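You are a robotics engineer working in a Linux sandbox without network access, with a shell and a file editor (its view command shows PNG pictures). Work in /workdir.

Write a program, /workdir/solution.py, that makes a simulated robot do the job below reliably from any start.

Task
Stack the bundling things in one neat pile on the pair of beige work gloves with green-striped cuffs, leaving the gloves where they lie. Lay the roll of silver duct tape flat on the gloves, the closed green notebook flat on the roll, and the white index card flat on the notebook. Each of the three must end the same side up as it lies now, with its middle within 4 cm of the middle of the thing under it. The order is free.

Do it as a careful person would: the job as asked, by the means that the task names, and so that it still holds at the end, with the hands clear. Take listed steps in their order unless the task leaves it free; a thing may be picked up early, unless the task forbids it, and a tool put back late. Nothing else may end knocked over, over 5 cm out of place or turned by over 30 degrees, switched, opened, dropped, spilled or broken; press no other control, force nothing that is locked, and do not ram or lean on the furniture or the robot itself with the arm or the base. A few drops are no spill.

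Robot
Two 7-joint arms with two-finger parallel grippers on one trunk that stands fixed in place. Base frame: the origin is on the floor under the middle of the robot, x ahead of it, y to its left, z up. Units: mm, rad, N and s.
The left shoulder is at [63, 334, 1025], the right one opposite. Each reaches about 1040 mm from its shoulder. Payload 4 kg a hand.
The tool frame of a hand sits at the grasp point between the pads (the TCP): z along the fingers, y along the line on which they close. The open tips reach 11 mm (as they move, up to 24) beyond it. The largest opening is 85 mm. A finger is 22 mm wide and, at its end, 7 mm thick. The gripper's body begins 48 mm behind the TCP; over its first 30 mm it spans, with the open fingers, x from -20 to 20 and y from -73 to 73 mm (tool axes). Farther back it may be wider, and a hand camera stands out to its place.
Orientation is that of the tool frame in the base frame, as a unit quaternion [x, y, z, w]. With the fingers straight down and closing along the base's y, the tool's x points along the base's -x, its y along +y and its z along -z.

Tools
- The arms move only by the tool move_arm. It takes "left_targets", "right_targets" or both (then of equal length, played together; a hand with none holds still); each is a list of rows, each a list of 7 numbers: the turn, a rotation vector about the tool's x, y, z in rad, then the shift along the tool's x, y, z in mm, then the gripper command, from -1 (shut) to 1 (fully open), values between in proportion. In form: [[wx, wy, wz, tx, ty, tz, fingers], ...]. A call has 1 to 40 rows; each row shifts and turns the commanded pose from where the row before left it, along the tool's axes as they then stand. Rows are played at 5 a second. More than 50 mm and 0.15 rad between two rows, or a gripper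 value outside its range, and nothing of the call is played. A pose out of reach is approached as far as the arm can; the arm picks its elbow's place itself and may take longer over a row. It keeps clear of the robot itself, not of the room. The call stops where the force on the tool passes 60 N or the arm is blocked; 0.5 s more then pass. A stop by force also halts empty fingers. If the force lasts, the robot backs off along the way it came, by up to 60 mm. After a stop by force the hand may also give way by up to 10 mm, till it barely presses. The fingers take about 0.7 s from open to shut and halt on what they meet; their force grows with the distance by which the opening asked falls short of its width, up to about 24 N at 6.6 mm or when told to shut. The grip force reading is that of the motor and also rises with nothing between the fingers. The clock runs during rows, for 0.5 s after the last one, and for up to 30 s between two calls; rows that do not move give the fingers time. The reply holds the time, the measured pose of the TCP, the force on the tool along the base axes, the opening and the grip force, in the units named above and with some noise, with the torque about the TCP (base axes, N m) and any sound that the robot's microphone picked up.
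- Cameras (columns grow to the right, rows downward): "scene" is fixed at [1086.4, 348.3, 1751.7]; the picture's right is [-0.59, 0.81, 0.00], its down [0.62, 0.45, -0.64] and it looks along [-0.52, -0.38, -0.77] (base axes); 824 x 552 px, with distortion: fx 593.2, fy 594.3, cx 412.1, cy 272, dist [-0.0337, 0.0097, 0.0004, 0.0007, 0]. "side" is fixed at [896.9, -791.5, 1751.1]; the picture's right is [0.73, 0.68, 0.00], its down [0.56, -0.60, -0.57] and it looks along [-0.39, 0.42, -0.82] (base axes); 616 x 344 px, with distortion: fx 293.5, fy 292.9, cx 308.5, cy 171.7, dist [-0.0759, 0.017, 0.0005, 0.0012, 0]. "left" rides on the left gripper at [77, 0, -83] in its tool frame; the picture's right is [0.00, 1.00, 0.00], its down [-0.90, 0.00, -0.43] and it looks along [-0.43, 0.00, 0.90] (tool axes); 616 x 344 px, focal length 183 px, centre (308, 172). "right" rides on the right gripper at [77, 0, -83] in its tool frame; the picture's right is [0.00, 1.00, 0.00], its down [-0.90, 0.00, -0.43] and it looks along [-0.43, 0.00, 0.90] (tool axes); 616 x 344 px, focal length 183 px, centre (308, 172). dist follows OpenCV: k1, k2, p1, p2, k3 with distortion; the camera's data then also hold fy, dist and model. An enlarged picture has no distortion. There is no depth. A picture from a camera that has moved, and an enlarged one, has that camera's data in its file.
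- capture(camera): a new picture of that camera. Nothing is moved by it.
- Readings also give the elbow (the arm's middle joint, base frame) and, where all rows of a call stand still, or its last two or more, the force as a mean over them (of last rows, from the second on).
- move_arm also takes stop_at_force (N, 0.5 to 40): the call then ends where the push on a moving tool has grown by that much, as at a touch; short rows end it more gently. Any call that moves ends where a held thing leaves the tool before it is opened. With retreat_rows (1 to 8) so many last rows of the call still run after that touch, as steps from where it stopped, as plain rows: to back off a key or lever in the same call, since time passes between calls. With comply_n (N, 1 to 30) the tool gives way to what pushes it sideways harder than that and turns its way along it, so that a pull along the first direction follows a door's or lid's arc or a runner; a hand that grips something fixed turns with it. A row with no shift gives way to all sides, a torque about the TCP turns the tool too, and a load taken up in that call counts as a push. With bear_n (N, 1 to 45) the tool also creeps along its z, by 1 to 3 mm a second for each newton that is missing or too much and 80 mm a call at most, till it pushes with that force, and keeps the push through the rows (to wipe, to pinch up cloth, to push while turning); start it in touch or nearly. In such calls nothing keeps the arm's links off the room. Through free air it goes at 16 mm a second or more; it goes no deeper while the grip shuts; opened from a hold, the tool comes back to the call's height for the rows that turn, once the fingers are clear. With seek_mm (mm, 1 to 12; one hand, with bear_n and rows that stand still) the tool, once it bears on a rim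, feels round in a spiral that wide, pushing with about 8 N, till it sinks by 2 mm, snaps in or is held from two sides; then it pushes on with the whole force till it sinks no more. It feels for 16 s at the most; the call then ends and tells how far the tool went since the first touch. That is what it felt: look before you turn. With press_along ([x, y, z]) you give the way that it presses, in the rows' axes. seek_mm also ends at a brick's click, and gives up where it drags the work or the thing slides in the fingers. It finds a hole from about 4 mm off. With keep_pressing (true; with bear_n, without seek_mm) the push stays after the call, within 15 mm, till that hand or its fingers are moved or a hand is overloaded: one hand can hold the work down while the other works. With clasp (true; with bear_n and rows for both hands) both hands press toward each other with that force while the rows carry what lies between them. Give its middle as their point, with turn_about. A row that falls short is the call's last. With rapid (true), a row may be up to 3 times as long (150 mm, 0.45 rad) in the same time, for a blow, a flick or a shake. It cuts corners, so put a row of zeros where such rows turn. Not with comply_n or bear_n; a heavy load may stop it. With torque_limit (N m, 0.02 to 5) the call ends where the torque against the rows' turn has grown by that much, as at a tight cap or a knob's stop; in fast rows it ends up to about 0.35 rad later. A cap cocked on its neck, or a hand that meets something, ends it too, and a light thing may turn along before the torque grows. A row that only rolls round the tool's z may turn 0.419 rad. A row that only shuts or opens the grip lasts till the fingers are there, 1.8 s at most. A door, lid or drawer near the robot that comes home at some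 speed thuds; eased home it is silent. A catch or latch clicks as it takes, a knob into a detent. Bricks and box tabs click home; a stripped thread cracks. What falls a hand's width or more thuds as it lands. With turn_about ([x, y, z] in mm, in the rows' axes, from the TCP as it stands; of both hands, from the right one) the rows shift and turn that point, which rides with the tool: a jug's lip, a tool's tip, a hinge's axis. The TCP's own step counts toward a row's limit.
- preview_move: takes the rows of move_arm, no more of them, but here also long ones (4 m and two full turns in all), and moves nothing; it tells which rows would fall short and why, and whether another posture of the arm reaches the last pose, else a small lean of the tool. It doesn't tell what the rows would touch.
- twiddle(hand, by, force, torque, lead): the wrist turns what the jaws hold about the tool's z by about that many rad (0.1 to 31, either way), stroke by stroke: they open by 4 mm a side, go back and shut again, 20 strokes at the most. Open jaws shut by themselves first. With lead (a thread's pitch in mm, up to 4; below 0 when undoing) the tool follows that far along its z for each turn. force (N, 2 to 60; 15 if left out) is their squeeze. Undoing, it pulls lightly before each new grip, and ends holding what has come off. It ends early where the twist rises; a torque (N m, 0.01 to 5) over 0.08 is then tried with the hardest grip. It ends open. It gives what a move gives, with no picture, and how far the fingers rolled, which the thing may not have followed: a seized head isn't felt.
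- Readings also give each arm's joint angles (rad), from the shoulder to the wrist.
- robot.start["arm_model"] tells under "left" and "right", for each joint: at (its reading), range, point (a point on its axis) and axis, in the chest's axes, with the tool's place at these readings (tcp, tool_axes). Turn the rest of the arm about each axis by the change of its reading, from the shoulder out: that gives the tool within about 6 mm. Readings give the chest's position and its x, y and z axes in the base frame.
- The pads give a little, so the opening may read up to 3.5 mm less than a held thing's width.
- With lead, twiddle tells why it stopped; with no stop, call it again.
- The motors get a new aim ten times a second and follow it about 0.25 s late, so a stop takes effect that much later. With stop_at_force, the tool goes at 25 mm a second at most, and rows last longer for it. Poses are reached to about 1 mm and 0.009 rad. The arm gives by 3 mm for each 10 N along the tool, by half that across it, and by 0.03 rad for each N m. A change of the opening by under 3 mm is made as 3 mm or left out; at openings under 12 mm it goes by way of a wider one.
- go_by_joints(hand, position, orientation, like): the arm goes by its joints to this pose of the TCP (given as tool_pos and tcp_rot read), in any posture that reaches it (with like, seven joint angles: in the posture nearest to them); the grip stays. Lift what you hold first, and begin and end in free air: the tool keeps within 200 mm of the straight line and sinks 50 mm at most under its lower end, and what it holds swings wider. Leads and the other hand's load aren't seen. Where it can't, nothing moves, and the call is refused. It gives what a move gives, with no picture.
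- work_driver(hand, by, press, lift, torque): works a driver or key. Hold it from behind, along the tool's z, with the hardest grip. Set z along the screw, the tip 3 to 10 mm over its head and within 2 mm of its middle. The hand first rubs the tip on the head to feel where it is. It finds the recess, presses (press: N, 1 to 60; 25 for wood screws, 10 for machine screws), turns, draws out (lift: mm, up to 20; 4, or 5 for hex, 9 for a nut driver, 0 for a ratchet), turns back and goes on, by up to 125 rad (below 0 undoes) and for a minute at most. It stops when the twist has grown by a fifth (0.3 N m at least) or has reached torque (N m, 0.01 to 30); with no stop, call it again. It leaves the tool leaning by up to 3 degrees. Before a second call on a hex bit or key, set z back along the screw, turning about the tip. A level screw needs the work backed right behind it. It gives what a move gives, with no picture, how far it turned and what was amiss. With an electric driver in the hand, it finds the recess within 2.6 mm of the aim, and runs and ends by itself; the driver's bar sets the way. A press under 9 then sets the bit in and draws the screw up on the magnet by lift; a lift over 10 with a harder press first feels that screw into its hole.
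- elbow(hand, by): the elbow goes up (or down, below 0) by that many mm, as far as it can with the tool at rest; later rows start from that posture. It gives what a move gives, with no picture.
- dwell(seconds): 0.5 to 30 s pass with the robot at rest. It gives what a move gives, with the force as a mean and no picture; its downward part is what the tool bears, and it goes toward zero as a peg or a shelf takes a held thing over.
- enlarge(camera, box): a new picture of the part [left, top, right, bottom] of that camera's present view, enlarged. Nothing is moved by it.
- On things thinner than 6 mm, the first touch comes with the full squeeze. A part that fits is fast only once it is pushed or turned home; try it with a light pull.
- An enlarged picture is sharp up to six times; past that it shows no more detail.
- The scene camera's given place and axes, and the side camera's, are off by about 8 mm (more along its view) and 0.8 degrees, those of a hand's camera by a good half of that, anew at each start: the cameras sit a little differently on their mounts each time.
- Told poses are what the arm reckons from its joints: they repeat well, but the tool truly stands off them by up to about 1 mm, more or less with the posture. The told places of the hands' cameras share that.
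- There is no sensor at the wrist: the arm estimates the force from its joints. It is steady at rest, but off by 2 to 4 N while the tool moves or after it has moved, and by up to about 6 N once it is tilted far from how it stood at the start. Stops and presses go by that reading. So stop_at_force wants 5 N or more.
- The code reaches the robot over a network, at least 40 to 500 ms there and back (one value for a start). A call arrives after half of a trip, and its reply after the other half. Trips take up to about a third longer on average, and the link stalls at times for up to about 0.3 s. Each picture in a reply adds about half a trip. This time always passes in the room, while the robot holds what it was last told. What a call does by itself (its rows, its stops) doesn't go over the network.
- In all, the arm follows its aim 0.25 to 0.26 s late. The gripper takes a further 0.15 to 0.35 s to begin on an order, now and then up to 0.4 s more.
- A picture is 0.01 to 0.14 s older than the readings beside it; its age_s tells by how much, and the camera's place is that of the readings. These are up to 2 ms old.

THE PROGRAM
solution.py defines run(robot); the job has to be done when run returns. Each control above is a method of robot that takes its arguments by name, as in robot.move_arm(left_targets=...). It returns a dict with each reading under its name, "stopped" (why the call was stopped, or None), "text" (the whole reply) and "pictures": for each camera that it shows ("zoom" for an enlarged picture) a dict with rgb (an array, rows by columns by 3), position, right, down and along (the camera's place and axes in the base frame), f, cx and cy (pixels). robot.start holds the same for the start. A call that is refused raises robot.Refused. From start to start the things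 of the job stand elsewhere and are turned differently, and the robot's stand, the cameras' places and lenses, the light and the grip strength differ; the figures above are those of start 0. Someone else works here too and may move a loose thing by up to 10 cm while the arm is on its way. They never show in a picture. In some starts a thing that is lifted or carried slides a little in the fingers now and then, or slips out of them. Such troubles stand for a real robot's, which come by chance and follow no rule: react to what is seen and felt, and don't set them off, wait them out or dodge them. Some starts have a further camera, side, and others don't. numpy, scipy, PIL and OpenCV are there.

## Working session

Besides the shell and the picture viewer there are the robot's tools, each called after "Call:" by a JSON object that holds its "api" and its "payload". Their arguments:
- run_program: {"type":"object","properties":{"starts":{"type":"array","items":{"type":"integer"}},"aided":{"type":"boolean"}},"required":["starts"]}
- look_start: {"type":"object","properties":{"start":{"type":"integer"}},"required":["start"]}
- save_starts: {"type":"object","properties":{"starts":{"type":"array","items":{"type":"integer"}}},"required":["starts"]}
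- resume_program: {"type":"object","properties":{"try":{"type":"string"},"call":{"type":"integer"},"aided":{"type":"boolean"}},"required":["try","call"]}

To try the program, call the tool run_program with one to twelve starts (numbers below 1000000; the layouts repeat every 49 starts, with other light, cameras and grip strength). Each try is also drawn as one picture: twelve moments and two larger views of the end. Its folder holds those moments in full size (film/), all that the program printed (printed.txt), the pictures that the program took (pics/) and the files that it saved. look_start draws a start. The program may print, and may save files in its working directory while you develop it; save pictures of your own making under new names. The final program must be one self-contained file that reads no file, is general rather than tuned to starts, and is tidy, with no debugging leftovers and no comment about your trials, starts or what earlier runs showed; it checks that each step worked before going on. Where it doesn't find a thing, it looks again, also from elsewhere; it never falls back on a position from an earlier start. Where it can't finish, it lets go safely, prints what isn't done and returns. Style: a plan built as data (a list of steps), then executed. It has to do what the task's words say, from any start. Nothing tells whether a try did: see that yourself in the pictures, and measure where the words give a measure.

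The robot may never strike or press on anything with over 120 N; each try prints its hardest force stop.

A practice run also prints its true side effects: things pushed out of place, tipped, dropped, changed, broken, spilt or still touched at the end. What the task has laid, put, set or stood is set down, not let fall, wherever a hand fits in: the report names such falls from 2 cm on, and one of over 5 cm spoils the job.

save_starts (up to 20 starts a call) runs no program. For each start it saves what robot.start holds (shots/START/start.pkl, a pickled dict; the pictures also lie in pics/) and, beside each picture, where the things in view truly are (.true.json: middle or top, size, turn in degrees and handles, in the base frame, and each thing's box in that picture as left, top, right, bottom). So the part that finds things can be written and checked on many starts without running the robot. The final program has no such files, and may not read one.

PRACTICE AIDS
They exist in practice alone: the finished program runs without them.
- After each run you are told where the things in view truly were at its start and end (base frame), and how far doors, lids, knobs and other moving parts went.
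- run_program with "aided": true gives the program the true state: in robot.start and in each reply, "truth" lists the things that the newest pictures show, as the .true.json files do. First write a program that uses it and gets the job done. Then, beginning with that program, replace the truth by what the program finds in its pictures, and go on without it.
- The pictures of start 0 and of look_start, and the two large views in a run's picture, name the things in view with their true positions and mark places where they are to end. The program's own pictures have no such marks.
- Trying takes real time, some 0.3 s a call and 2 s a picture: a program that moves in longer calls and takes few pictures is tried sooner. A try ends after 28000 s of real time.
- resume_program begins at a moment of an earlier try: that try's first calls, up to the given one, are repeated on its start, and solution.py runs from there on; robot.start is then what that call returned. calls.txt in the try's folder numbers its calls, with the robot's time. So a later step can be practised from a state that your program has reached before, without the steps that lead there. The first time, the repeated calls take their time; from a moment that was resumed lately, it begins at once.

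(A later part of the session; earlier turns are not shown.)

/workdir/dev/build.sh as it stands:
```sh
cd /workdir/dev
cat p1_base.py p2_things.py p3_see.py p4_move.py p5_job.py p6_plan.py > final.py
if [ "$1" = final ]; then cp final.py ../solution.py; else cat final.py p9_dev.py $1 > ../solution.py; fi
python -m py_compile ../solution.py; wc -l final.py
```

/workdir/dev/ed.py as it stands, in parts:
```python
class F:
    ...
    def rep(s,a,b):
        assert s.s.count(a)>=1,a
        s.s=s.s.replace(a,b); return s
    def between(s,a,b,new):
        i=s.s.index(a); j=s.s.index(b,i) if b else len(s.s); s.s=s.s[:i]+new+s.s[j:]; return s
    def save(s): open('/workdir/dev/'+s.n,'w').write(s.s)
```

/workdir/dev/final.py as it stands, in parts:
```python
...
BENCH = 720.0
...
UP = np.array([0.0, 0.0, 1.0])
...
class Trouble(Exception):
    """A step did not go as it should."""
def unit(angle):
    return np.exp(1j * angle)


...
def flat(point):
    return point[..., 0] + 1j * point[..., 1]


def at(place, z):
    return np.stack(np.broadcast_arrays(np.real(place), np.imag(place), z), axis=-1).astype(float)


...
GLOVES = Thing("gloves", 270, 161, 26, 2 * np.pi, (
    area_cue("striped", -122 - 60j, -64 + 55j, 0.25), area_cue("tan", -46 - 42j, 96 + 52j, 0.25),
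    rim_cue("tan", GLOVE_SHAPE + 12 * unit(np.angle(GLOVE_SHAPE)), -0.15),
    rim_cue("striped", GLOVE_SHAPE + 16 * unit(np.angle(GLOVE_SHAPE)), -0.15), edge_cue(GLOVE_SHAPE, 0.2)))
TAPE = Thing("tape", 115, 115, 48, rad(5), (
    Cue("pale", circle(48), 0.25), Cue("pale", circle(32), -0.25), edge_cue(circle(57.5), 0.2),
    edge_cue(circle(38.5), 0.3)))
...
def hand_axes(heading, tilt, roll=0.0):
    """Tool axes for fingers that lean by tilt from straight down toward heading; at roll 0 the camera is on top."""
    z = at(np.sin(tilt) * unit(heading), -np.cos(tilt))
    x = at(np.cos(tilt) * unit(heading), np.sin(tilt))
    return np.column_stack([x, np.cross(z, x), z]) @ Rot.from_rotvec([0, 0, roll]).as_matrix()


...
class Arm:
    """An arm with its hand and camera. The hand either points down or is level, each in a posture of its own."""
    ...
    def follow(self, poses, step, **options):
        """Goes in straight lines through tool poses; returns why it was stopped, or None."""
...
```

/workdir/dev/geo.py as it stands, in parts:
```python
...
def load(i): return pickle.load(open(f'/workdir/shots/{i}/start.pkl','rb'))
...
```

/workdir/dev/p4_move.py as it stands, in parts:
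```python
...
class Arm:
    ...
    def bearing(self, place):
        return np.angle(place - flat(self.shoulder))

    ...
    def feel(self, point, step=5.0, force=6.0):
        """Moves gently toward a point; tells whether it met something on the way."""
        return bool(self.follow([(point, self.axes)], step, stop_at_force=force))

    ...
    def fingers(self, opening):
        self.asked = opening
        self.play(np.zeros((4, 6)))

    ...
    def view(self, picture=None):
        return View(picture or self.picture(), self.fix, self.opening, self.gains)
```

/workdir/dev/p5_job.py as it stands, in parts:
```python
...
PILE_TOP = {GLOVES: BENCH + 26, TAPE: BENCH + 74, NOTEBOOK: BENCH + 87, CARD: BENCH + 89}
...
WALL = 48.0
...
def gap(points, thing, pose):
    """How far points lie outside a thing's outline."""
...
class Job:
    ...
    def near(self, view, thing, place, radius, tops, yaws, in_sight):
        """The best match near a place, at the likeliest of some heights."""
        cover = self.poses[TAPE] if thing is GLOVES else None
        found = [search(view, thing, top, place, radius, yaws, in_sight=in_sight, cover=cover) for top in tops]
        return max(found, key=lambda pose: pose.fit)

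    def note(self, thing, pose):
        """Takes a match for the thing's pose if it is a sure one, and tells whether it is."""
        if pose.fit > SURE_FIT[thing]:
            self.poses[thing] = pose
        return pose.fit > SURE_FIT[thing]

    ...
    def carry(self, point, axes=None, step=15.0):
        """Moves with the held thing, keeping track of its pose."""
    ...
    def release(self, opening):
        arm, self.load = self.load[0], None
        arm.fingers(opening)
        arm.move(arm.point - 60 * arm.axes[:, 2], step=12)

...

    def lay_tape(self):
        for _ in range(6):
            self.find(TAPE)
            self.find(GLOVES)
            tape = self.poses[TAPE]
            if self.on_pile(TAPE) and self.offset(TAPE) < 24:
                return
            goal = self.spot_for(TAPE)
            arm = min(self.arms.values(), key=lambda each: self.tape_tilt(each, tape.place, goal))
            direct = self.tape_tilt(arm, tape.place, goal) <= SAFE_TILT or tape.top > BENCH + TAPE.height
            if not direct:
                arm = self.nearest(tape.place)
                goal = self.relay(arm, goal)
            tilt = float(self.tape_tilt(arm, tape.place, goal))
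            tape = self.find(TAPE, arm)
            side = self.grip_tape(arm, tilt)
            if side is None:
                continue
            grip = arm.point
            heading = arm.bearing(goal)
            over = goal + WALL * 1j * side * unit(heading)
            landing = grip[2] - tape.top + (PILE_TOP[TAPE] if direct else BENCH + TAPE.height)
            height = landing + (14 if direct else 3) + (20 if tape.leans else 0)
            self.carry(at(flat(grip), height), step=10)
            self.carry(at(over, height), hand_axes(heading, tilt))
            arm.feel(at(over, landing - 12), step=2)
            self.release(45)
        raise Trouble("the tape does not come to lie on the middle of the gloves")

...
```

```bash
cd /workdir/dev; cat p2_things.py p3_see.py
```

```text
# ---------------------------------------------------------------- the things

class Cue(NamedTuple):
    """Points of a thing at which a picture should (or, with a weight below 0, should not) show a feature."""
    feature: str
    points: np.ndarray
    weight: float
    directions: np.ndarray = None


def edge_cue(corners, weight):
    points, directions = outline(corners)
    return Cue("edge", points, weight, directions)


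def rim_cue(feature, corners, weight):
    return Cue(feature, outline(corners, 14)[0], weight)


def area_cue(feature, corner, opposite, weight):
    return Cue(feature, lattice(corner, opposite, 14).ravel(), weight)


@dataclass(frozen=True, eq=False)
class Thing:
    """Its size, the turn after which it looks the same, and its looks from above, with x along its length."""
    name: str
    length: float
    width: float
    height: float
    period: float
    cues: tuple


class Pose(NamedTuple):
    """Where the middle of a thing's top is, how well a picture bore that out, and whether the thing leans."""
    place: complex
    yaw: float
    top: float
    fit: float = 1.0
    leans: bool = False


GLOVE_SHAPE = np.array([-124 - 82j, -49 - 66j, 94 - 68j, 114 - 10j, 109 + 56j, 54 + 58j, 41 + 80j, -19 + 60j,
                        -56 + 58j, -130 + 74j, -140 - 40j])
GLOVES = Thing("gloves", 270, 161, 26, 2 * np.pi, (
    area_cue("striped", -122 - 60j, -64 + 55j, 0.25), area_cue("tan", -46 - 42j, 96 + 52j, 0.25),
    rim_cue("tan", GLOVE_SHAPE + 12 * unit(np.angle(GLOVE_SHAPE)), -0.15),
    rim_cue("striped", GLOVE_SHAPE + 16 * unit(np.angle(GLOVE_SHAPE)), -0.15), edge_cue(GLOVE_SHAPE, 0.2)))
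TAPE = Thing("tape", 115, 115, 48, rad(5), (
    Cue("pale", circle(48), 0.25), Cue("pale", circle(32), -0.25), edge_cue(circle(57.5), 0.2),
    edge_cue(circle(38.5), 0.3)))
NOTEBOOK = Thing("notebook", 210, 148, 13, np.pi, (
    rim_cue("green", box(196, 134), 0.35), rim_cue("green", box(228, 166), -0.25), edge_cue(box(210, 148), 0.4)))
CARD = Thing("card", 127, 76, 2, np.pi, (
    area_cue("pale", -56 - 28j, 57 + 29j, 0.25), edge_cue(box(127, 76), 0.75)))


# ---------------------------------------------------------------- seeing

def blur(image, sigma):
    return cv2.GaussianBlur(image, (0, 0), sigma)


class View:
    """A picture with its camera. fix, a shift and a turn in the camera's axes, corrects the mount as told, and
    gains the colour cast; opening is that of the fingers in the picture, if it shows any."""

    def __init__(self, picture, fix=np.zeros(6), opening=None, gains=1.0):
        self.picture, self.opening, self.gains = picture, opening, gains
        told = np.column_stack([picture["right"], picture["down"], picture["along"]])
        self.origin = picture["position"] + told @ fix[:3]
        self.axes = told @ Rot.from_rotvec(fix[3:]).as_matrix()
        self.focal = np.array([picture["f"], picture.get("fy", picture["f"])])
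        self.centre = np.array([picture["cx"], picture["cy"]])

    def slopes(self, points):
        d = (points - self.origin) @ self.axes
        return d[..., :2] / np.maximum(d[..., 2:], 1.0)

    def cast(self, slopes, z):
        rays = slopes @ self.axes[:, :2].T + self.axes[:, 2]
        return self.origin + rays * (z - self.origin[2]) / rays[..., 2:]

    def turned(self, pivot, turn):
        """The same picture, as if the camera and all that it shows were turned about a point."""
        view, spin = copy(self), Rot.from_rotvec(turn).as_matrix()
        view.origin, view.axes = pivot + spin @ (self.origin - pivot), spin @ self.axes
        return view

    def grain(self, z):
        """About the width that a pixel covers at this height."""
        return max(self.origin[2] - z, 50) / self.focal[0]

    def sample(self, places, z, step):
        """The colours at a lattice of places, and which of them are in the picture and clear of the fingers."""
        slopes = self.slopes(at(places, z))
        k1, k2 = self.picture.get("dist", (0, 0))[:2]
        r2 = np.minimum(np.sum(slopes ** 2, axis=-1, keepdims=True), 4.0)
        pixels = (self.centre + self.focal * slopes * (1 + k1 * r2 + k2 * r2 ** 2) - 0.5).astype(np.float32)
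        rgb = blur((self.picture["rgb"] * self.gains).astype(np.float32), max(0.3, 0.4 * step / self.grain(z)))
        seen = np.all((pixels > 0.5) & (pixels < np.array(rgb.shape[1::-1]) - 1.5), axis=-1)
        if self.opening is not None:
            beside = np.maximum(np.abs(slopes[..., 0]) - 0.14 - self.opening / 220, 0)
            seen &= slopes[..., 1] < 0.08 + 0.6 * beside
        return cv2.remap(rgb, pixels, None, cv2.INTER_LINEAR, borderMode=cv2.BORDER_REPLICATE), seen


def features(view, places, z, step):
    """Maps from -1 to 1 of the colours that tell the things apart, and of edges as doubled directions."""
    colours, seen = view.sample(places, z, step)
    rgb = view.picture["rgb"]
    white = np.percentile(rgb[:len(rgb) // 2].mean(axis=2), 90) + 5
    red, green, blue = np.moveaxis(colours, -1, 0)
    light = colours.mean(axis=2) + 10
    greenness = np.minimum(green - red, green - blue) / light
    maps = {
        "green": ramp(greenness, 0.15, 0.3),
        "striped": ramp(blur(greenness, 4 / step), 0.04, 0.11),
        "tan": ramp((green - blue) / white, 0.08, 0.14) * ramp(greenness, 0.1, 0.03),
        "pale": ramp(light / white, 0.5, 0.7) * ramp(np.ptp(colours, axis=2) / light, 0.3, 0.18),
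    }
    maps = {name: ((2 * value - 1) * seen).astype(np.float32) for name, value in maps.items()}
    width = max(step, view.grain(z), 2.4) / step
    dx, dy = np.gradient(blur(colours, 0.75 * width), axis=(0, 1))
    slope = (dx + 1j * dy) * width
    reach = 2 * round(2 * width) + 1
    strongest = cv2.dilate(np.mean(np.abs(slope) ** 2, axis=2), np.ones((reach, reach)))
    maps["edge"] = (-np.mean(slope ** 2, axis=2) / (strongest + (0.009 * white) ** 2) * seen).astype(np.complex64)
    return maps, seen.astype(np.float32)


def match(view, thing, top, corner, opposite, step, yaws, in_sight=0.7, cover=None):
    """The pose, with its middle between two corners, that best explains the picture. The fit suffers where less
    than the share in_sight of the thing shows; cover is the pose of the tape, where that may hide a part."""
    margin = int(max(np.abs(cue.points).max() for cue in thing.cues) / step) + 2
    places = lattice(corner - margin * step * (1 + 1j), opposite + margin * step * (1 + 1j), step)
    maps, seen = features(view, places, top, step)
    if cover:
        crossing = flat(view.cast(view.slopes(at(places, top)), cover.top))
        free = np.minimum(np.abs(crossing - cover.place), np.abs(places - cover.place)) > TAPE.width / 2 + 3
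        maps, seen = {name: image * free for name, image in maps.items()}, seen * free
    inner = places[margin:-margin, margin:-margin]

    def mean_of(image, points, factors=1.0):
        cells = np.round(points / step + margin * (1 + 1j))
        values = sliding_window_view(image, inner.shape)[cells.real.astype(int), cells.imag.astype(int)]
        return np.tensordot(np.broadcast_to(factors, len(points)).astype(values.dtype), values, 1).real / len(points)

    best = Pose(corner, 0.0, top, -1.0)
    for yaw in yaws:
        score, shown = 0.0, 0.0
        for cue in thing.cues:
            points = cue.points * unit(yaw)
            share = mean_of(seen, points)
            if cue.feature == "edge":
                agreement = 1.8 * mean_of(maps["edge"], points, unit(-2 * (cue.directions + yaw))) - 0.5 * share
            else:
                agreement = mean_of(maps[cue.feature], points)
            score, shown = score + cue.weight * agreement, shown + abs(cue.weight) * share
        fit = score / np.maximum(shown, in_sight)
        cell = np.unravel_index(np.argmax(fit), fit.shape)
        if fit[cell] > best.fit:
            best = Pose(inner[cell], yaw, top, fit[cell])
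    return best


def search(view, thing, top, place, radius, yaws, **sight):
    """A coarse match round a place and then a fine one."""
    for step in (4.0, 2.0 if thing is GLOVES else 1.0):
        pose = match(view, thing, top, place - radius * (1 + 1j), place + radius * (1 + 1j), step, yaws, **sight)
        place, radius, yaws = pose.place, 7, pose.yaw + rad(np.arange(-4, 5))
    return pose


def search_leaning(view, thing, level):
    """The best pose, near the best level one, of a thing that leans with its low edge on the bench."""
    found = []
    for tilt, downhill in product(rad([11, 22, 33]), circle(1.0, 8)):
        extent = (box(thing.length, thing.width) * unit(level.yaw) / downhill).real.max()
        top = BENCH + thing.height + np.sin(tilt) * (thing.width / 2 if thing is TAPE else extent)
        middle = view.cast(view.slopes(at(level.place, level.top)), top)
        yaws = [0.0] if thing is TAPE else level.yaw + rad(np.arange(-12, 13, 6))
        found.append(search(view.turned(middle, at(-1j * tilt * downhill, 0)), thing, top, flat(middle), 24, yaws))
    return max(found, key=lambda pose: pose.fit)._replace(leans=True)


def patch_matches(first, second, places, usable, reach):
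    """Spots of the bench that two views show alike: the spot in each, and the directions that the match fixes."""
    step, size = abs(places[1, 0] - places[0, 0]), 24
    images, masks = [], []
    for view in (first, second):
        colours, seen = view.sample(places, BENCH, step)
        grey = np.log(colours.mean(axis=2) + 10)
        images.append(blur(grey, 0.8) - blur(grey, 3))
        masks.append(seen & usable)
    found = []
    for i, j in product(*(range(reach, extent - size - reach, size // 2) for extent in places.shape)):
        inner = np.s_[i:i + size, j:j + size]
        outer = np.s_[i - reach:i + size + reach, j - reach:j + size + reach]
        if not (masks[0][inner].all() and masks[1][outer].all()) or images[0][inner].std() < 0.008:
            continue
        score = cv2.matchTemplate(images[1][outer], images[0][inner], cv2.TM_CCOEFF_NORMED)
        u, v = np.unravel_index(np.argmax(score - 1e-3 * np.hypot(*np.indices(score.shape) - reach)), score.shape)
        if score[u, v] < 0.75 or min(u, v) == 0 or max(u, v) == 2 * reach:
            continue
        s = score[u - 1:u + 2, v - 1:v + 2]
        slope = np.array([s[2, 1] - s[0, 1], s[1, 2] - s[1, 0]]) / 2
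        mixed = (s[2, 2] + s[0, 0] - s[0, 2] - s[2, 0]) / 4
        curve = -np.array([[s[2, 1] + s[0, 1] - 2 * s[1, 1], mixed], [mixed, s[1, 2] + s[1, 0] - 2 * s[1, 1]]])
        sharpness, ways = np.linalg.eigh(curve)
        if sharpness[1] > 0.05:
            shift = np.array([u, v]) - reach + np.linalg.solve(curve + 0.02 * np.eye(2), slope)
            here = places[i + size // 2, j + size // 2]
            found.append((here, here + complex(*shift) * step, ways.T * (sharpness > 0.35 * sharpness[1])[:, None]))
    return found


def calibrate(pictures, places, usable):
    """The correction of a hand camera's mount that makes its pictures of the bare bench agree."""
    fix = np.zeros(6)
    spread = np.array([3.0, 3.0, 5.0, 0.006, 0.006, 0.006])
    for reach, softness in ((12, 2.0), (4, 0.6)):
        views = [View(picture, fix, OPEN) for picture in pictures]
        pairs = []
        for m, n in combinations(range(len(views)), 2):
            found = patch_matches(views[m], views[n], places, usable, reach)
            if found:
                here, there, ways = map(np.array, zip(*found))
                pairs.append((m, n, views[m].slopes(at(here, BENCH)), views[n].slopes(at(there, BENCH)), ways))

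        def misses(guess):
            tried = [View(picture, guess) for picture in pictures]
            gaps = [np.einsum("kij,kj->ki", ways, (tried[m].cast(a, BENCH) - tried[n].cast(b, BENCH))[:, :2]).ravel()
                    for m, n, a, b, ways in pairs]
            return np.concatenate(gaps + [softness * guess / spread])

        fix = least_squares(misses, fix, x_scale=spread, loss="cauchy", f_scale=softness).x
    return fix


def find_edge(views, places, usable=True):
    """The x of the bench's front edge. The edge itself can look like the floor behind it, so it is reckoned from
    the line where the brown plank meets the grey top."""
    step = abs(places[1, 0] - places[0, 0])
    rises = []
    for view in views:
        colours, seen = view.sample(places, BENCH, step)
        blueness = (colours[..., 2] - colours[..., 0]) / colours.mean()
        rises.append(np.where(seen & usable, np.gradient(blur(blueness, 2.5 / step), step, axis=0), np.nan))
    rise = np.array([np.nanpercentile(row, 70) if np.isfinite(row).sum() > 40 else 0.0 for row in np.hstack(rises)])
    if rise.max() < 0.004:
        raise Trouble("the bench's edge is not in sight")
    line = np.abs(np.arange(len(rise)) - np.argmax(rise)) * step < 5
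    return np.average(places[line, 0].real, weights=np.maximum(rise[line], 0) ** 2) - PLANK


def colour_gains(picture, edge):
    """What takes a camera's colour cast out, judged by the grey top behind the plank."""
    colours, seen = View(picture).sample(lattice(complex(edge + 240, -500), complex(edge + 400, 500), 8), BENCH, 8)
    return GREY / np.median((colours[seen] + 1) / (colours[seen][:, 1:2] + 1), axis=0)
```

```bash
cd /workdir/runs; sed -n 58,68p 031_start9/calls.txt | cut -c1-400; ls 031_start9/film 031_start9/pics | head -80; grep -h "left the tool" */log.txt | grep -v RECOVER | grep "carry" | sed 's/q=\[[^]]*\]//' | cut -c1-230; grep -l "carry.*left the tool" */log.txt
```

```text
58 138.2 s capture
59 139.7 s move_arm
60 143.1 s move_arm
61 145.4 s move_arm
62 147.4 s move_arm
63 156.7 s move_arm
64 159.1 s move_arm
65 161.1 s move_arm
66 162.5 s move_arm
67 167.2 s move_arm
68 169.9 s go_by_joints
031_start9/film:
00_0s.png
01_22s.png
02_50s.png
03_76s.png
04_107s.png
05_130s.png
06_167s.png
07_197s.png
08_250s.png
09_299s.png
10_377s.png
11_434s.png

031_start9/pics:
000_left.json
000_left.png
000_right.json
000_right.png
000_scene.json
000_scene.png
000_side.json
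000_side.png
006_left.json
006_left.png
009_left.json
009_left.png
011_left.json
011_left.png
014_left.json
014_left.png
016_left.json
016_left.png
020_right.json
020_right.png
022_right.json
022_right.png
025_right.json
025_right.png
028_right.json
028_right.png
030_right.json
030_right.png
035_left.json
035_left.png
037_left.json
037_left.png
041_left.json
041_left.png
045_left.json
045_left.png
049_left.json
049_left.png
053_left.json
053_left.png
057_left.json
057_left.png
060_left.json
060_left.png
065_right.json
065_right.png
069_left.json
069_left.png
073_right.json
073_right.png
076_right.json
076_right.png
091_left.json
091_left.png
093_left.json
093_left.png
096_left.json
096_left.png
098_left.json
098_left.png
111_left.json
111_left.png
113_left.json
113_left.png
117_right.json
#100 202s r move<carry<lay_tape p=[ 688.1 -298.9  795.8] z=[   0.4   -0.6 -100. ] F=[-0.1  1.2  0. ] o=0.0 elb=1255  STOP stopped in row 5 (right hand): the held thing left the tool; the commanded pose is now the
#84 148s r move<carry<lay_tape p=[ 767.9 -176.5  795.2] z=[ 31.2   4.2 -94.9] F=[-1.3  0.2 -0.8] o=0.0 elb=1248  STOP stopped in row 6 (right hand): the held thing left the tool; the commanded pose is now the
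#100 204s r move<carry<_carry<lay_tape p=[ 637.4 -265.6  818.3] z=[   0.6   -0.1 -100. ] F=[-1.8 -1.9  0.7] o=0.0 elb=1297  STOP stopped in row 7 (right hand): the held thing left the tool; the commanded pose is now the
#87 155s r move<carry<_carry<lay_tape p=[ 765.3 -154.7  794.1] z=[ 27.3   4.1 -96.1] F=[-0.6  1.2 -0.3] o=0.0 elb=1237  STOP stopped in row 12 (right hand): the held thing left the tool; the commanded pose is now th
#180 344s l move<carry<_carry<bring_over<lay p=[575.4 306.8 827.6] z=[ 61.3 -79.   -0.3] F=[-2.2  3.1 -2.7] o=0.0 elb=1125  STOP stopped in row 17 (left hand): the held thing left the tool; the commanded pose is now the
#71 128s r move<carry<_carry<lay_tape p=[778.1 -65.3 797.3] z=[ 30.1   9.5 -94.9] F=[-1.9 -0.7  0. ] o=0.0 elb=1210  STOP stopped in row 4 (right hand): the held thing left the tool; the commanded pose is now the
#65 135s r move<carry<_carry<lay_tape p=[ 776.1 -160.6  793.6] z=[ 28.8   4.8 -95.7] F=[ 1.3 -0.8 -1.7] o=0.0 elb=1232  STOP stopped in row 17 (right hand): the held thing left the tool; the commanded pose is now th
#63 157s r move<carry<lay_tape p=[755.2 149.6 793.7] z=[ 39.7  24.5 -88.5] F=[ 1.5 -0.9  2. ] o=0.0 elb=1157  STOP stopped in row 40 (right hand): the held thing left the tool; the commanded pose is now th
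012_start4/log.txt
013_start8/log.txt
017_start38/log.txt
019_start24/log.txt
023_start21/log.txt
029_start23/log.txt
031_start9/log.txt
```

```bash
cd /workdir/dev; cat > x1.py <<'EOF'

def run(robot):
    rd = dict(robot.start)
    import pickle
    if "arm_model" not in rd:
        print("no arm model", list(rd))
        rd["arm_model"] = pickle.load(open("/workdir/start0/start.pkl", "rb"))["arm_model"]
    arm = Arm(robot, rd, "right")
    arm.asked = 0
    p0, a0 = arm.point, arm.axes
    goal = np.array([755.2, 149.6, 793.7])
    a1 = hand_axes(np.arctan2(24.5, 39.7), np.arccos(0.885))
    tw = Rot.from_matrix(a0.T @ a1).as_rotvec()
    def show():
        r = robot.capture(camera="right")
        for t in r.get("truth") or []:
            if t["name"] in ("duct tape", "work gloves"):
                print("   ", t["name"], t["centre"], t["foot_top_z"], t["tilt"])
    show()
    for k in range(1, 6):
        s = k / 5
        st = arm.follow([(p0 + s * (goal - p0), a0 @ Rot.from_rotvec(tw * s).as_matrix())], 15)
        print(k, arm.point, arm.opening, st, arm.readings["text"][-200:].replace("\n", " | ") if "thud" in arm.readings["text"] else "")
        show()
        if st: break
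EOF
cat final.py x1.py > ../solution.py; ls /workdir/start0 /workdir/shots | head -20
```

```text
/workdir/shots:
0
1
10
11
12
13
14
15
16
17
18
19
2
20
21
22
23
24
25
```

Call:
{"api": "resume_program", "payload": {"try": "031_start9", "call": 62, "aided": true}}

```text
start 9: the program ran to its end; ended at 161 s after 9 calls; force stops 0; side effects: none; picture: runs/032_start9/film.png
truly, at the start (base frame, mm): duct tape middle [737.0, -491.0, 744.0], turned 148.0 degrees; work gloves middle [784.0, 126.0, 733.0], turned -9.0 degrees; notebook middle [560.0, -433.0, 726.0], turned 82.0 degrees; bundle card middle [556.0, 409.0, 721.0], turned 70.0 degrees
truly, at the end (base frame, mm): duct tape middle [778.0, -74.0, 744.0], turned -173.0 degrees; work gloves middle [784.0, 126.0, 733.0], turned -9.0 degrees; notebook middle [560.0, -433.0, 726.0], turned 82.0 degrees; bundle card middle [515.0, 410.0, 721.0], turned 156.0 degrees; plain carton middle [999.0, -64.0, 817.0], turned -106.0 degrees; plain carton tape length middle [997.0, -63.0, 729.0], turned to -90.2 degrees (shut 0.0, open 165.0); foil-lined carton middle [1004.0, 94.0, 801.0], turned -93.0 degrees; foil-lined carton top front flap middle [984.0, 95.0, 906.0], turned to -35.0 degrees (shut 90.0, open 0.0); foil-lined carton tape length middle [1002.0, 94.0, 730.0], turned to -90.1 degrees (shut 0.0, open 165.0); plain carton top front flap middle [1000.0, -64.0, 945.0], turned to 2.0 degrees (shut 90.0, open 0.0); green-marked carton middle [983.0, 260.0, 822.0], turned -94.0 degrees; green-marked carton tape length middle [981.0, 261.0, 729.0], turned to -90.2 degrees (shut 0.0, open 165.0); foil-lined carton side panel middle [1113.0, 16.0, 801.0], turned to -0.0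 degrees (shut 0.0, open 88.0); plain carton side panel middle [1081.0, -165.0, 817.0], turned to -0.0 degrees (shut 0.0, open 88.0); plain carton bottom right flap middle [1092.0, -130.0, 722.0], turned to 90.1 degrees (shut 90.0, open 0.0); foil-lined carton top right flap middle [1115.0, 47.0, 897.0], turned to 61.1 degrees (shut 90.0, open 0.0)
truly, parts that move: red carton top front flap turns from 90 (shut) to 0 (open) degrees: -52.1 at the start, -52.1 to -52.1 on the way, -52.1 at the end; green-marked carton top front flap turns from 90 (shut) to 0 (open) degrees: -1 at the start, -1 to -1 on the way, -1 at the end; foil-lined carton top front flap turns from 90 (shut) to 0 (open) degrees: -35 at the start, -35 to -35 on the way, -35 at the end; red carton top right flap turns from 90 (shut) to 0 (open) degrees: 50.2 at the start, 50.2 to 50.2 on the way, 50.2 at the end; green-marked carton tape length turns from 0 (shut) to 165 (open) degrees: -90.2 at the start, -90.2 to -90.2 on the way, -90.2 at the end; red carton top left flap turns from 90 (shut) to 0 (open) degrees: 27 at the start, 27 to 27 on the way, 27 at the end; small carton top front flap turns from 90 (shut) to 0 (open) degrees: 48 at the start, 48 to 48 on the way, 48 at the end; small carton tape length turns from 0 (shut) to 165 (open) degrees: -90.1 at the start, -90.1 to -90.1 on the way, -90.1 at the end
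    duct tape [740.0, -489.0, 783.0] [759.0, 807.0] 0
    work gloves [784.0, 126.0, 733.0] [720.0, 746.0] 0
1 [ 750.7 -326.3  793.9] 22.3 None 
    duct tape [748.0, -370.0, 783.0] [759.0, 807.0] 0
    work gloves [784.0, 126.0, 733.0] [720.0, 746.0] 0
2 [ 751.  -207.3  794.2] 22.3 None 
    duct tape [756.0, -251.0, 783.0] [759.0, 808.0] 0
    work gloves [784.0, 126.0, 733.0] [720.0, 746.0] 0
3 [752.3 -87.8 793.7] 22.3 None 
    duct tape [764.0, -131.0, 783.0] [758.0, 808.0] 1
    work gloves [784.0, 126.0, 733.0] [720.0, 746.0] 0
4 [753.1  -5.3 793.7] 0.0 stopped in row 6 (right hand): the held thing left the tool; the commanded pose is now the measured one 
    duct tape [778.0, -74.0, 744.0] [720.0, 768.0] 0
    work gloves [784.0, 126.0, 733.0] [720.0, 746.0] 0
```

```bash
cd /workdir/dev; cat > e_tmp.py <<'EOF'
from ed import F
f = F('p5_job.py')
f.between('''            grip = arm.point
            heading = arm.bearing(goal)''', '''        raise Trouble("the tape does not come to lie''', '''            self.carry_tape(arm, side, tilt, goal, PILE_TOP[TAPE] + 20 if direct else BENCH + TAPE.height + 3)
''')
f.rep('''    def lay_tape(self):''', '''    def carry_tape(self, arm, side, tilt, goal, top):
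        """Carries the tape to a goal with its top at some height and sets it down, sooner if it slides in the fingers.
        Near the gloves it is checked every few centimetres, since a tape that hangs low would push them along."""
        tape, grip = self.poses[TAPE], arm.point
        height = grip[2] + top - tape.top + (20 if tape.leans else 0)
        self.carry(at(flat(grip), height), step=10)
        *places, last = np.linspace(tape.place, goal, int(abs(goal - tape.place) / 30) + 2)[1:]
        for place in [each for each in places if gap(each, GLOVES, self.poses[GLOVES]) < TAPE.width / 2 + 30] + [last]:
            heading = arm.bearing(place)
            self.carry(at(place + WALL * 1j * side * unit(heading), height), hand_axes(heading, tilt))
            if not (tape.leans or self.sits_well(arm)):
                break
        arm.feel(arm.point - (self.poses[TAPE].top - BENCH - TAPE.height + 12) * UP, step=2)
        self.release(45)

    def sits_well(self, arm):
        held = self.poses[TAPE]
        seen = self.near(arm.view(), TAPE, held.place, 8, [held.top], [0.0], 0.35)
        self.note(TAPE, seen)
        self.poses[TAPE] = held
        return True

    def lay_tape(self):''')
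f.save()
EOF
cat ed.py; cp p5_job.py p5_job.bak31; python e_tmp.py; sh build.sh; grep -n -A22 "def lay_tape" p5_job.py
```

```text
class F:
    def __init__(s,n): s.n=n; s.s=open('/workdir/dev/'+n).read()
    def rep(s,a,b):
        assert s.s.count(a)>=1,a
        s.s=s.s.replace(a,b); return s
    def between(s,a,b,new):
        i=s.s.index(a); j=s.s.index(b,i) if b else len(s.s); s.s=s.s[:i]+new+s.s[j:]; return s
    def save(s): open('/workdir/dev/'+s.n,'w').write(s.s)
1078 final.py
321:    def lay_tape(self):
322-        for _ in range(6):
323-            self.find(TAPE)
324-            self.find(GLOVES)
325-            tape = self.poses[TAPE]
326-            if self.on_pile(TAPE) and self.offset(TAPE) < 24:
327-                return
328-            goal = self.spot_for(TAPE)
329-            arm = min(self.arms.values(), key=lambda each: self.tape_tilt(each, tape.place, goal))
330-            direct = self.tape_tilt(arm, tape.place, goal) <= SAFE_TILT or tape.top > BENCH + TAPE.height
331-            if not direct:
332-                arm = self.nearest(tape.place)
333-                goal = self.relay(arm, goal)
334-            tilt = float(self.tape_tilt(arm, tape.place, goal))
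335-            tape = self.find(TAPE, arm)
336-            side = self.grip_tape(arm, tilt)
337-            if side is None:
338-                continue
339-            self.carry_tape(arm, side, tilt, goal, PILE_TOP[TAPE] + 20 if direct else BENCH + TAPE.height + 3)
340-        raise Trouble("the tape does not come to lie on the middle of the gloves")
341-
342-    # The notebook and the card
343-
```

```bash
cd /workdir/dev; cat > e_tmp.py <<'EOF'
from ed import F
f = F('p5_job.py')
f.rep('''    def carry_tape(self, arm, side, tilt, goal, top):
        """Carries the tape to a goal with its top at some height and sets it down, sooner if it slides in the fingers.
''', '''    def carry_tape(self, arm, side, tilt, goal, top, clearance):
        """Carries the tape to where its top is to be and sets it down, sooner if it slides in the fingers.
''')
f.rep('''        height = grip[2] + top - tape.top + (20 if tape.leans else 0)
''', '''        landing = grip[2] + top - tape.top
        height = landing + clearance + (20 if tape.leans else 0)
''')
f.rep('''        arm.feel(arm.point - (self.poses[TAPE].top - BENCH - TAPE.height + 12) * UP, step=2)
''', '''        arm.feel(at(flat(arm.point), landing - 12), step=2)
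''')
f.rep('''            if side is None:
                continue
            self.carry_tape(arm, side, tilt, goal, PILE_TOP[TAPE] + 20 if direct else BENCH + TAPE.height + 3)
''', '''            if side and direct:
                self.carry_tape(arm, side, tilt, goal, PILE_TOP[TAPE], clearance=20)
            elif side:
                self.carry_tape(arm, side, tilt, goal, BENCH + TAPE.height, clearance=3)
''')
f.save()
EOF
python e_tmp.py
cat > x2.py <<'EOF'

_bp = build_plan
def build_plan(job):
    p = _bp(job)
    return [s for s in p[:5] if "card" not in s.name]
EOF
sh build.sh x2.py; tail -5 ../solution.py
```

```text
1080 final.py

_bp = build_plan
def build_plan(job):
    p = _bp(job)
    return [s for s in p[:5] if "card" not in s.name]
```

Call:
{"api": "run_program", "payload": {"starts": [9,4,8,21,2,13], "aided": true}}

```text
start 9: the program ran to its end; ended at 147 s after 63 calls; force stops 0; side effects: none; picture: runs/033_start9/film.png
truly, at the start (base frame, mm): duct tape middle [737.0, -491.0, 744.0], turned 148.0 degrees; work gloves middle [784.0, 126.0, 733.0], turned -9.0 degrees; notebook middle [560.0, -433.0, 726.0], turned 82.0 degrees; bundle card middle [556.0, 409.0, 721.0], turned 70.0 degrees
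truly, at the end (base frame, mm): duct tape middle [790.0, 132.0, 770.0], turned -155.0 degrees; work gloves middle [784.0, 127.0, 733.0], turned -9.0 degrees; notebook middle [560.0, -433.0, 726.0], turned 82.0 degrees; bundle card middle [556.0, 409.0, 721.0], turned 70.0 degrees; green-marked carton top front flap middle [983.0, 260.0, 956.0], turned to -1.0 degrees (shut 90.0, open 0.0); foil-lined carton top front flap middle [984.0, 95.0, 906.0], turned to -35.0 degrees (shut 90.0, open 0.0); green-marked carton middle [983.0, 260.0, 822.0], turned -94.0 degrees; red carton top front flap middle [894.0, 450.0, 920.0], turned to -52.1 degrees (shut 90.0, open 0.0); plain carton top front flap middle [1000.0, -64.0, 945.0], turned to 2.0 degrees (shut 90.0, open 0.0); foil-lined carton middle [1004.0, 94.0, 801.0], turned -93.0 degrees; green-marked carton top right flap middle [1103.0, 176.0, 960.0], turned to 1.0 degrees (shut 90.0, open 0.0); green-marked carton tape length middle [981.0, 261.0, 729.0], turned to -90.2 degrees (shut 0.0, open 165.0); plain carton middle [999.0, -64.0, 817.0], turned -106.0 degrees; foil-lined carton tape length middle [1002.0, 94.0, 730.0], turned to -90.1 degrees (shut 0.0, open 165.0); red carton middle [932.0, 452.0, 808.0], turned -87.0 degrees
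truly, parts that move: red carton top front flap turns from 90 (shut) to 0 (open) degrees: -52.1 at the start, -52.1 to -52.1 on the way, -52.1 at the end; green-marked carton top front flap turns from 90 (shut) to 0 (open) degrees: -1 at the start, -1 to -1 on the way, -1 at the end; foil-lined carton top front flap turns from 90 (shut) to 0 (open) degrees: -35 at the start, -35 to -35 on the way, -35 at the end; red carton top right flap turns from 90 (shut) to 0 (open) degrees: 50.2 at the start, 50.2 to 50.2 on the way, 50.2 at the end; green-marked carton tape length turns from 0 (shut) to 165 (open) degrees: -90.2 at the start, -90.2 to -90.2 on the way, -90.2 at the end; red carton tape length turns from 0 (shut) to 165 (open) degrees: -0.1 at the start, -0.1 to -0.1 on the way, -0.1 at the end; red carton top left flap turns from 90 (shut) to 0 (open) degrees: 27 at the start, 27 to 27 on the way, 27 at the end; small carton top front flap turns from 90 (shut) to 0 (open) degrees: 48 at the start, 48 to 48 on the way, 48 at the end
Done: the tape, the notebook and the card lie on the gloves.

start 4: the program ran to its end; ended at 181 s after 87 calls; force stops 0; side effects: none; picture: runs/033_start4/film.png
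truly, at the start (base frame, mm): duct tape middle [674.0, -366.0, 744.0], turned -8.0 degrees; work gloves middle [624.0, 4.0, 733.0], turned -51.0 degrees; notebook middle [582.0, -597.0, 726.0], turned 85.0 degrees; bundle card middle [865.0, 287.0, 721.0], turned -116.0 degrees
truly, at the end (base frame, mm): duct tape middle [632.0, 1.0, 770.0], turned 25.0 degrees; work gloves middle [624.0, 4.0, 733.0], turned -51.0 degrees; notebook middle [582.0, -597.0, 726.0], turned 85.0 degrees; bundle card middle [865.0, 287.0, 721.0], turned -116.0 degrees; foil-lined carton top front flap middle [984.0, 95.0, 906.0], turned to -35.0 degrees (shut 90.0, open 0.0)
truly, parts that move: red carton top front flap turns from 90 (shut) to 0 (open) degrees: -52.1 at the start, -52.1 to -52.1 on the way, -52.1 at the end; green-marked carton top front flap turns from 90 (shut) to 0 (open) degrees: -1 at the start, -1 to -1 on the way, -1 at the end; foil-lined carton top front flap turns from 90 (shut) to 0 (open) degrees: -35 at the start, -35 to -35 on the way, -35 at the end; red carton top right flap turns from 90 (shut) to 0 (open) degrees: 50.2 at the start, 50.2 to 50.2 on the way, 50.2 at the end; green-marked carton tape length turns from 0 (shut) to 165 (open) degrees: -90.2 at the start, -90.2 to -90.2 on the way, -90.2 at the end; red carton tape length turns from 0 (shut) to 165 (open) degrees: -0.1 at the start, -0.1 to -0.1 on the way, -0.1 at the end; red carton top left flap turns from 90 (shut) to 0 (open) degrees: 27 at the start, 27 to 27 on the way, 27 at the end; small carton top front flap turns from 90 (shut) to 0 (open) degrees: 48 at the start, 48 to 48 on the way, 48 at the end
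Trouble in 'lay the tape on the gloves': the right hand did not get there: stopped in row 5 (right hand): the held thing left the tool; the commanded pose is now the measured one
Done: the tape, the notebook and the card lie on the gloves.

start 8: the program ran to its end; ended at 124 s after 69 calls; force stops 0; side effects: none; picture: runs/033_start8/film.png
truly, at the start (base frame, mm): duct tape middle [778.0, -307.0, 744.0], turned 146.0 degrees; work gloves middle [763.0, 67.0, 733.0], turned 132.0 degrees; notebook middle [566.0, -255.0, 726.0], turned -91.0 degrees; bundle card middle [875.0, 314.0, 721.0], turned 112.0 degrees
truly, at the end (base frame, mm): duct tape middle [756.0, 72.0, 770.0], turned 179.0 degrees; work gloves middle [763.0, 67.0, 733.0], turned 132.0 degrees; notebook middle [566.0, -255.0, 726.0], turned -91.0 degrees; bundle card middle [875.0, 314.0, 721.0], turned 112.0 degrees; foil-lined carton top front flap middle [984.0, 145.0, 906.0], turned to -35.0 degrees (shut 90.0, open 0.0); plain carton top front flap middle [1000.0, -14.0, 945.0], turned to 2.0 degrees (shut 90.0, open 0.0); green-marked carton top front flap middle [983.0, 310.0, 956.0], turned to -1.0 degrees (shut 90.0, open 0.0); foil-lined carton middle [1004.0, 144.0, 801.0], turned -93.0 degrees; plain carton middle [999.0, -14.0, 817.0], turned -106.0 degrees; green-marked carton middle [983.0, 310.0, 822.0], turned -94.0 degrees; foil-lined carton tape length middle [1002.0, 144.0, 730.0], turned to -90.1 degrees (shut 0.0, open 165.0)
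truly, parts that move: red carton top front flap turns from 90 (shut) to 0 (open) degrees: -52.1 at the start, -52.1 to -52.1 on the way, -52.1 at the end; green-marked carton top front flap turns from 90 (shut) to 0 (open) degrees: -1 at the start, -1 to -1 on the way, -1 at the end; foil-lined carton top front flap turns from 90 (shut) to 0 (open) degrees: -35 at the start, -35 to -35 on the way, -35 at the end; green-marked carton tape length turns from 0 (shut) to 165 (open) degrees: -90.2 at the start, -90.2 to -90.2 on the way, -90.2 at the end; red carton bottom front flap turns from 90 (shut) to 0 (open) degrees: 89.9 at the start, 89.9 to 89.9 on the way, 89.9 at the end; red carton top right flap turns from 90 (shut) to 0 (open) degrees: 50.2 at the start, 50.2 to 50.2 on the way, 50.2 at the end; red carton top left flap turns from 90 (shut) to 0 (open) degrees: 27 at the start, 27 to 27 on the way, 27 at the end; small carton top front flap turns from 90 (shut) to 0 (open) degrees: 48 at the start, 48 to 48 on the way, 48 at the end
Done: the tape, the notebook and the card lie on the gloves.

start 21: the program ran to its end; ended at 114 s after 69 calls; force stops 0; side effects: none; picture: runs/033_start21/film.png
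truly, at the start (base frame, mm): duct tape middle [839.0, -138.0, 744.0], turned 78.0 degrees; work gloves middle [570.0, 17.0, 733.0], turned -45.0 degrees; notebook middle [584.0, -623.0, 726.0], turned 121.0 degrees; bundle card middle [707.0, 436.0, 721.0], turned -17.0 degrees
truly, at the end (base frame, mm): duct tape middle [575.0, 16.0, 770.0], turned 100.0 degrees; work gloves middle [570.0, 17.0, 733.0], turned -45.0 degrees; notebook middle [584.0, -623.0, 726.0], turned 121.0 degrees; bundle card middle [707.0, 436.0, 721.0], turned -17.0 degrees; foil-lined carton top front flap middle [934.0, 95.0, 906.0], turned to -35.0 degrees (shut 90.0, open 0.0)
truly, parts that move: red carton top front flap turns from 90 (shut) to 0 (open) degrees: -52.1 at the start, -52.1 to -52.1 on the way, -52.1 at the end; green-marked carton top front flap turns from 90 (shut) to 0 (open) degrees: -1 at the start, -1 to -1 on the way, -1 at the end; foil-lined carton top front flap turns from 90 (shut) to 0 (open) degrees: -35 at the start, -35 to -35 on the way, -35 at the end; red carton top right flap turns from 90 (shut) to 0 (open) degrees: 50.2 at the start, 50.2 to 50.2 on the way, 50.2 at the end; green-marked carton tape length turns from 0 (shut) to 165 (open) degrees: -90.2 at the start, -90.2 to -90.2 on the way, -90.2 at the end; green-marked carton top left flap turns from 90 (shut) to 0 (open) degrees: 3 at the start, 3 to 3 on the way, 3 at the end; red carton bottom front flap turns from 90 (shut) to 0 (open) degrees: 89.9 at the start, 89.9 to 89.9 on the way, 89.9 at the end; red carton side panel turns from 0 (shut) to 88 (open) degrees: -0 at the start, -0 to -0 on the way, -0 at the end
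Done: the tape, the notebook and the card lie on the gloves.

start 2: the program ran to its end; ended at 122 s after 64 calls; force stops 0; side effects: none; picture: runs/033_start2/film.png
truly, at the start (base frame, mm): duct tape middle [598.0, -94.0, 744.0], turned -103.0 degrees; work gloves middle [643.0, 206.0, 733.0], turned 134.0 degrees; notebook middle [557.0, -324.0, 726.0], turned 86.0 degrees; bundle card middle [754.0, 552.0, 721.0], turned -143.0 degrees
truly, at the end (base frame, mm): duct tape middle [639.0, 209.0, 770.0], turned -85.0 degrees; work gloves middle [643.0, 206.0, 733.0], turned 134.0 degrees; notebook middle [557.0, -324.0, 726.0], turned 86.0 degrees; bundle card middle [754.0, 552.0, 721.0], turned -143.0 degrees; green-marked carton top front flap middle [983.0, 310.0, 956.0], turned to -1.0 degrees (shut 90.0, open 0.0); red carton top front flap middle [894.0, 500.0, 920.0], turned to -52.1 degrees (shut 90.0, open 0.0); foil-lined carton top front flap middle [984.0, 145.0, 906.0], turned to -35.0 degrees (shut 90.0, open 0.0)
truly, parts that move: red carton top front flap turns from 90 (shut) to 0 (open) degrees: -52.1 at the start, -52.1 to -52.1 on the way, -52.1 at the end; green-marked carton top front flap turns from 90 (shut) to 0 (open) degrees: -1 at the start, -1 to -1 on the way, -1 at the end; foil-lined carton top front flap turns from 90 (shut) to 0 (open) degrees: -35 at the start, -35 to -35 on the way, -35 at the end; green-marked carton tape length turns from 0 (shut) to 165 (open) degrees: -90.2 at the start, -90.2 to -90.2 on the way, -90.2 at the end; red carton bottom front flap turns from 90 (shut) to 0 (open) degrees: 89.9 at the start, 89.9 to 89.9 on the way, 89.9 at the end; red carton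 top right flap turns from 90 (shut) to 0 (open) degrees: 50.2 at the start, 50.2 to 50.2 on the way, 50.2 at the end; red carton top left flap turns from 90 (shut) to 0 (open) degrees: 27 at the start, 27 to 27 on the way, 27 at the end; small carton top front flap turns from 90 (shut) to 0 (open) degrees: 48 at the start, 48 to 48 on the way, 48 at the end
Done: the tape, the notebook and the card lie on the gloves.

start 13: the program ran to its end; ended at 139 s after 69 calls; force stops 0; side effects: none; picture: runs/033_start13/film.png
truly, at the start (base frame, mm): duct tape middle [917.0, -448.0, 744.0], turned -5.0 degrees; work gloves middle [743.0, 88.0, 733.0], turned 122.0 degrees; notebook middle [671.0, -490.0, 726.0], turned 170.0 degrees; bundle card middle [886.0, 369.0, 721.0], turned 34.0 degrees
truly, at the end (base frame, mm): duct tape middle [735.0, 93.0, 770.0], turned 39.0 degrees; work gloves middle [743.0, 88.0, 733.0], turned 122.0 degrees; notebook middle [671.0, -490.0, 726.0], turned 170.0 degrees; bundle card middle [886.0, 369.0, 721.0], turned 34.0 degrees; foil-lined carton top front flap middle [1034.0, 95.0, 906.0], turned to -35.0 degrees (shut 90.0, open 0.0); green-marked carton top front flap middle [1033.0, 261.0, 956.0], turned to -1.0 degrees (shut 90.0, open 0.0); plain carton top front flap middle [1050.0, -64.0, 945.0], turned to 2.0 degrees (shut 90.0, open 0.0); green-marked carton middle [1033.0, 261.0, 822.0], turned -93.0 degrees
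truly, parts that move: red carton top front flap turns from 90 (shut) to 0 (open) degrees: -52.1 at the start, -52.1 to -52.1 on the way, -52.1 at the end; green-marked carton top front flap turns from 90 (shut) to 0 (open) degrees: -1 at the start, -1 to -1 on the way, -1 at the end; red carton tape length turns from 0 (shut) to 165 (open) degrees: -0.1 at the start, -0.1 to -0.1 on the way, -0.1 at the end; small carton top front flap turns from 90 (shut) to 0 (open) degrees: 48 at the start, 48 to 48 on the way, 48 at the end; foil-lined carton top front flap turns from 90 (shut) to 0 (open) degrees: -35 at the start, -35 to -35 on the way, -35 at the end; plain carton top front flap turns from 90 (shut) to 0 (open) degrees: 2 at the start, 2 to 2 on the way, 2 at the end; small carton tape length turns from 0 (shut) to 165 (open) degrees: -90.1 at the start, -90.1 to -90.1 on the way, -90.1 at the end; small carton top right flap turns from 90 (shut) to 0 (open) degrees: -20 at the start, -20 to -20 on the way, -20 at the end
Done: the tape, the notebook and the card lie on the gloves.
```

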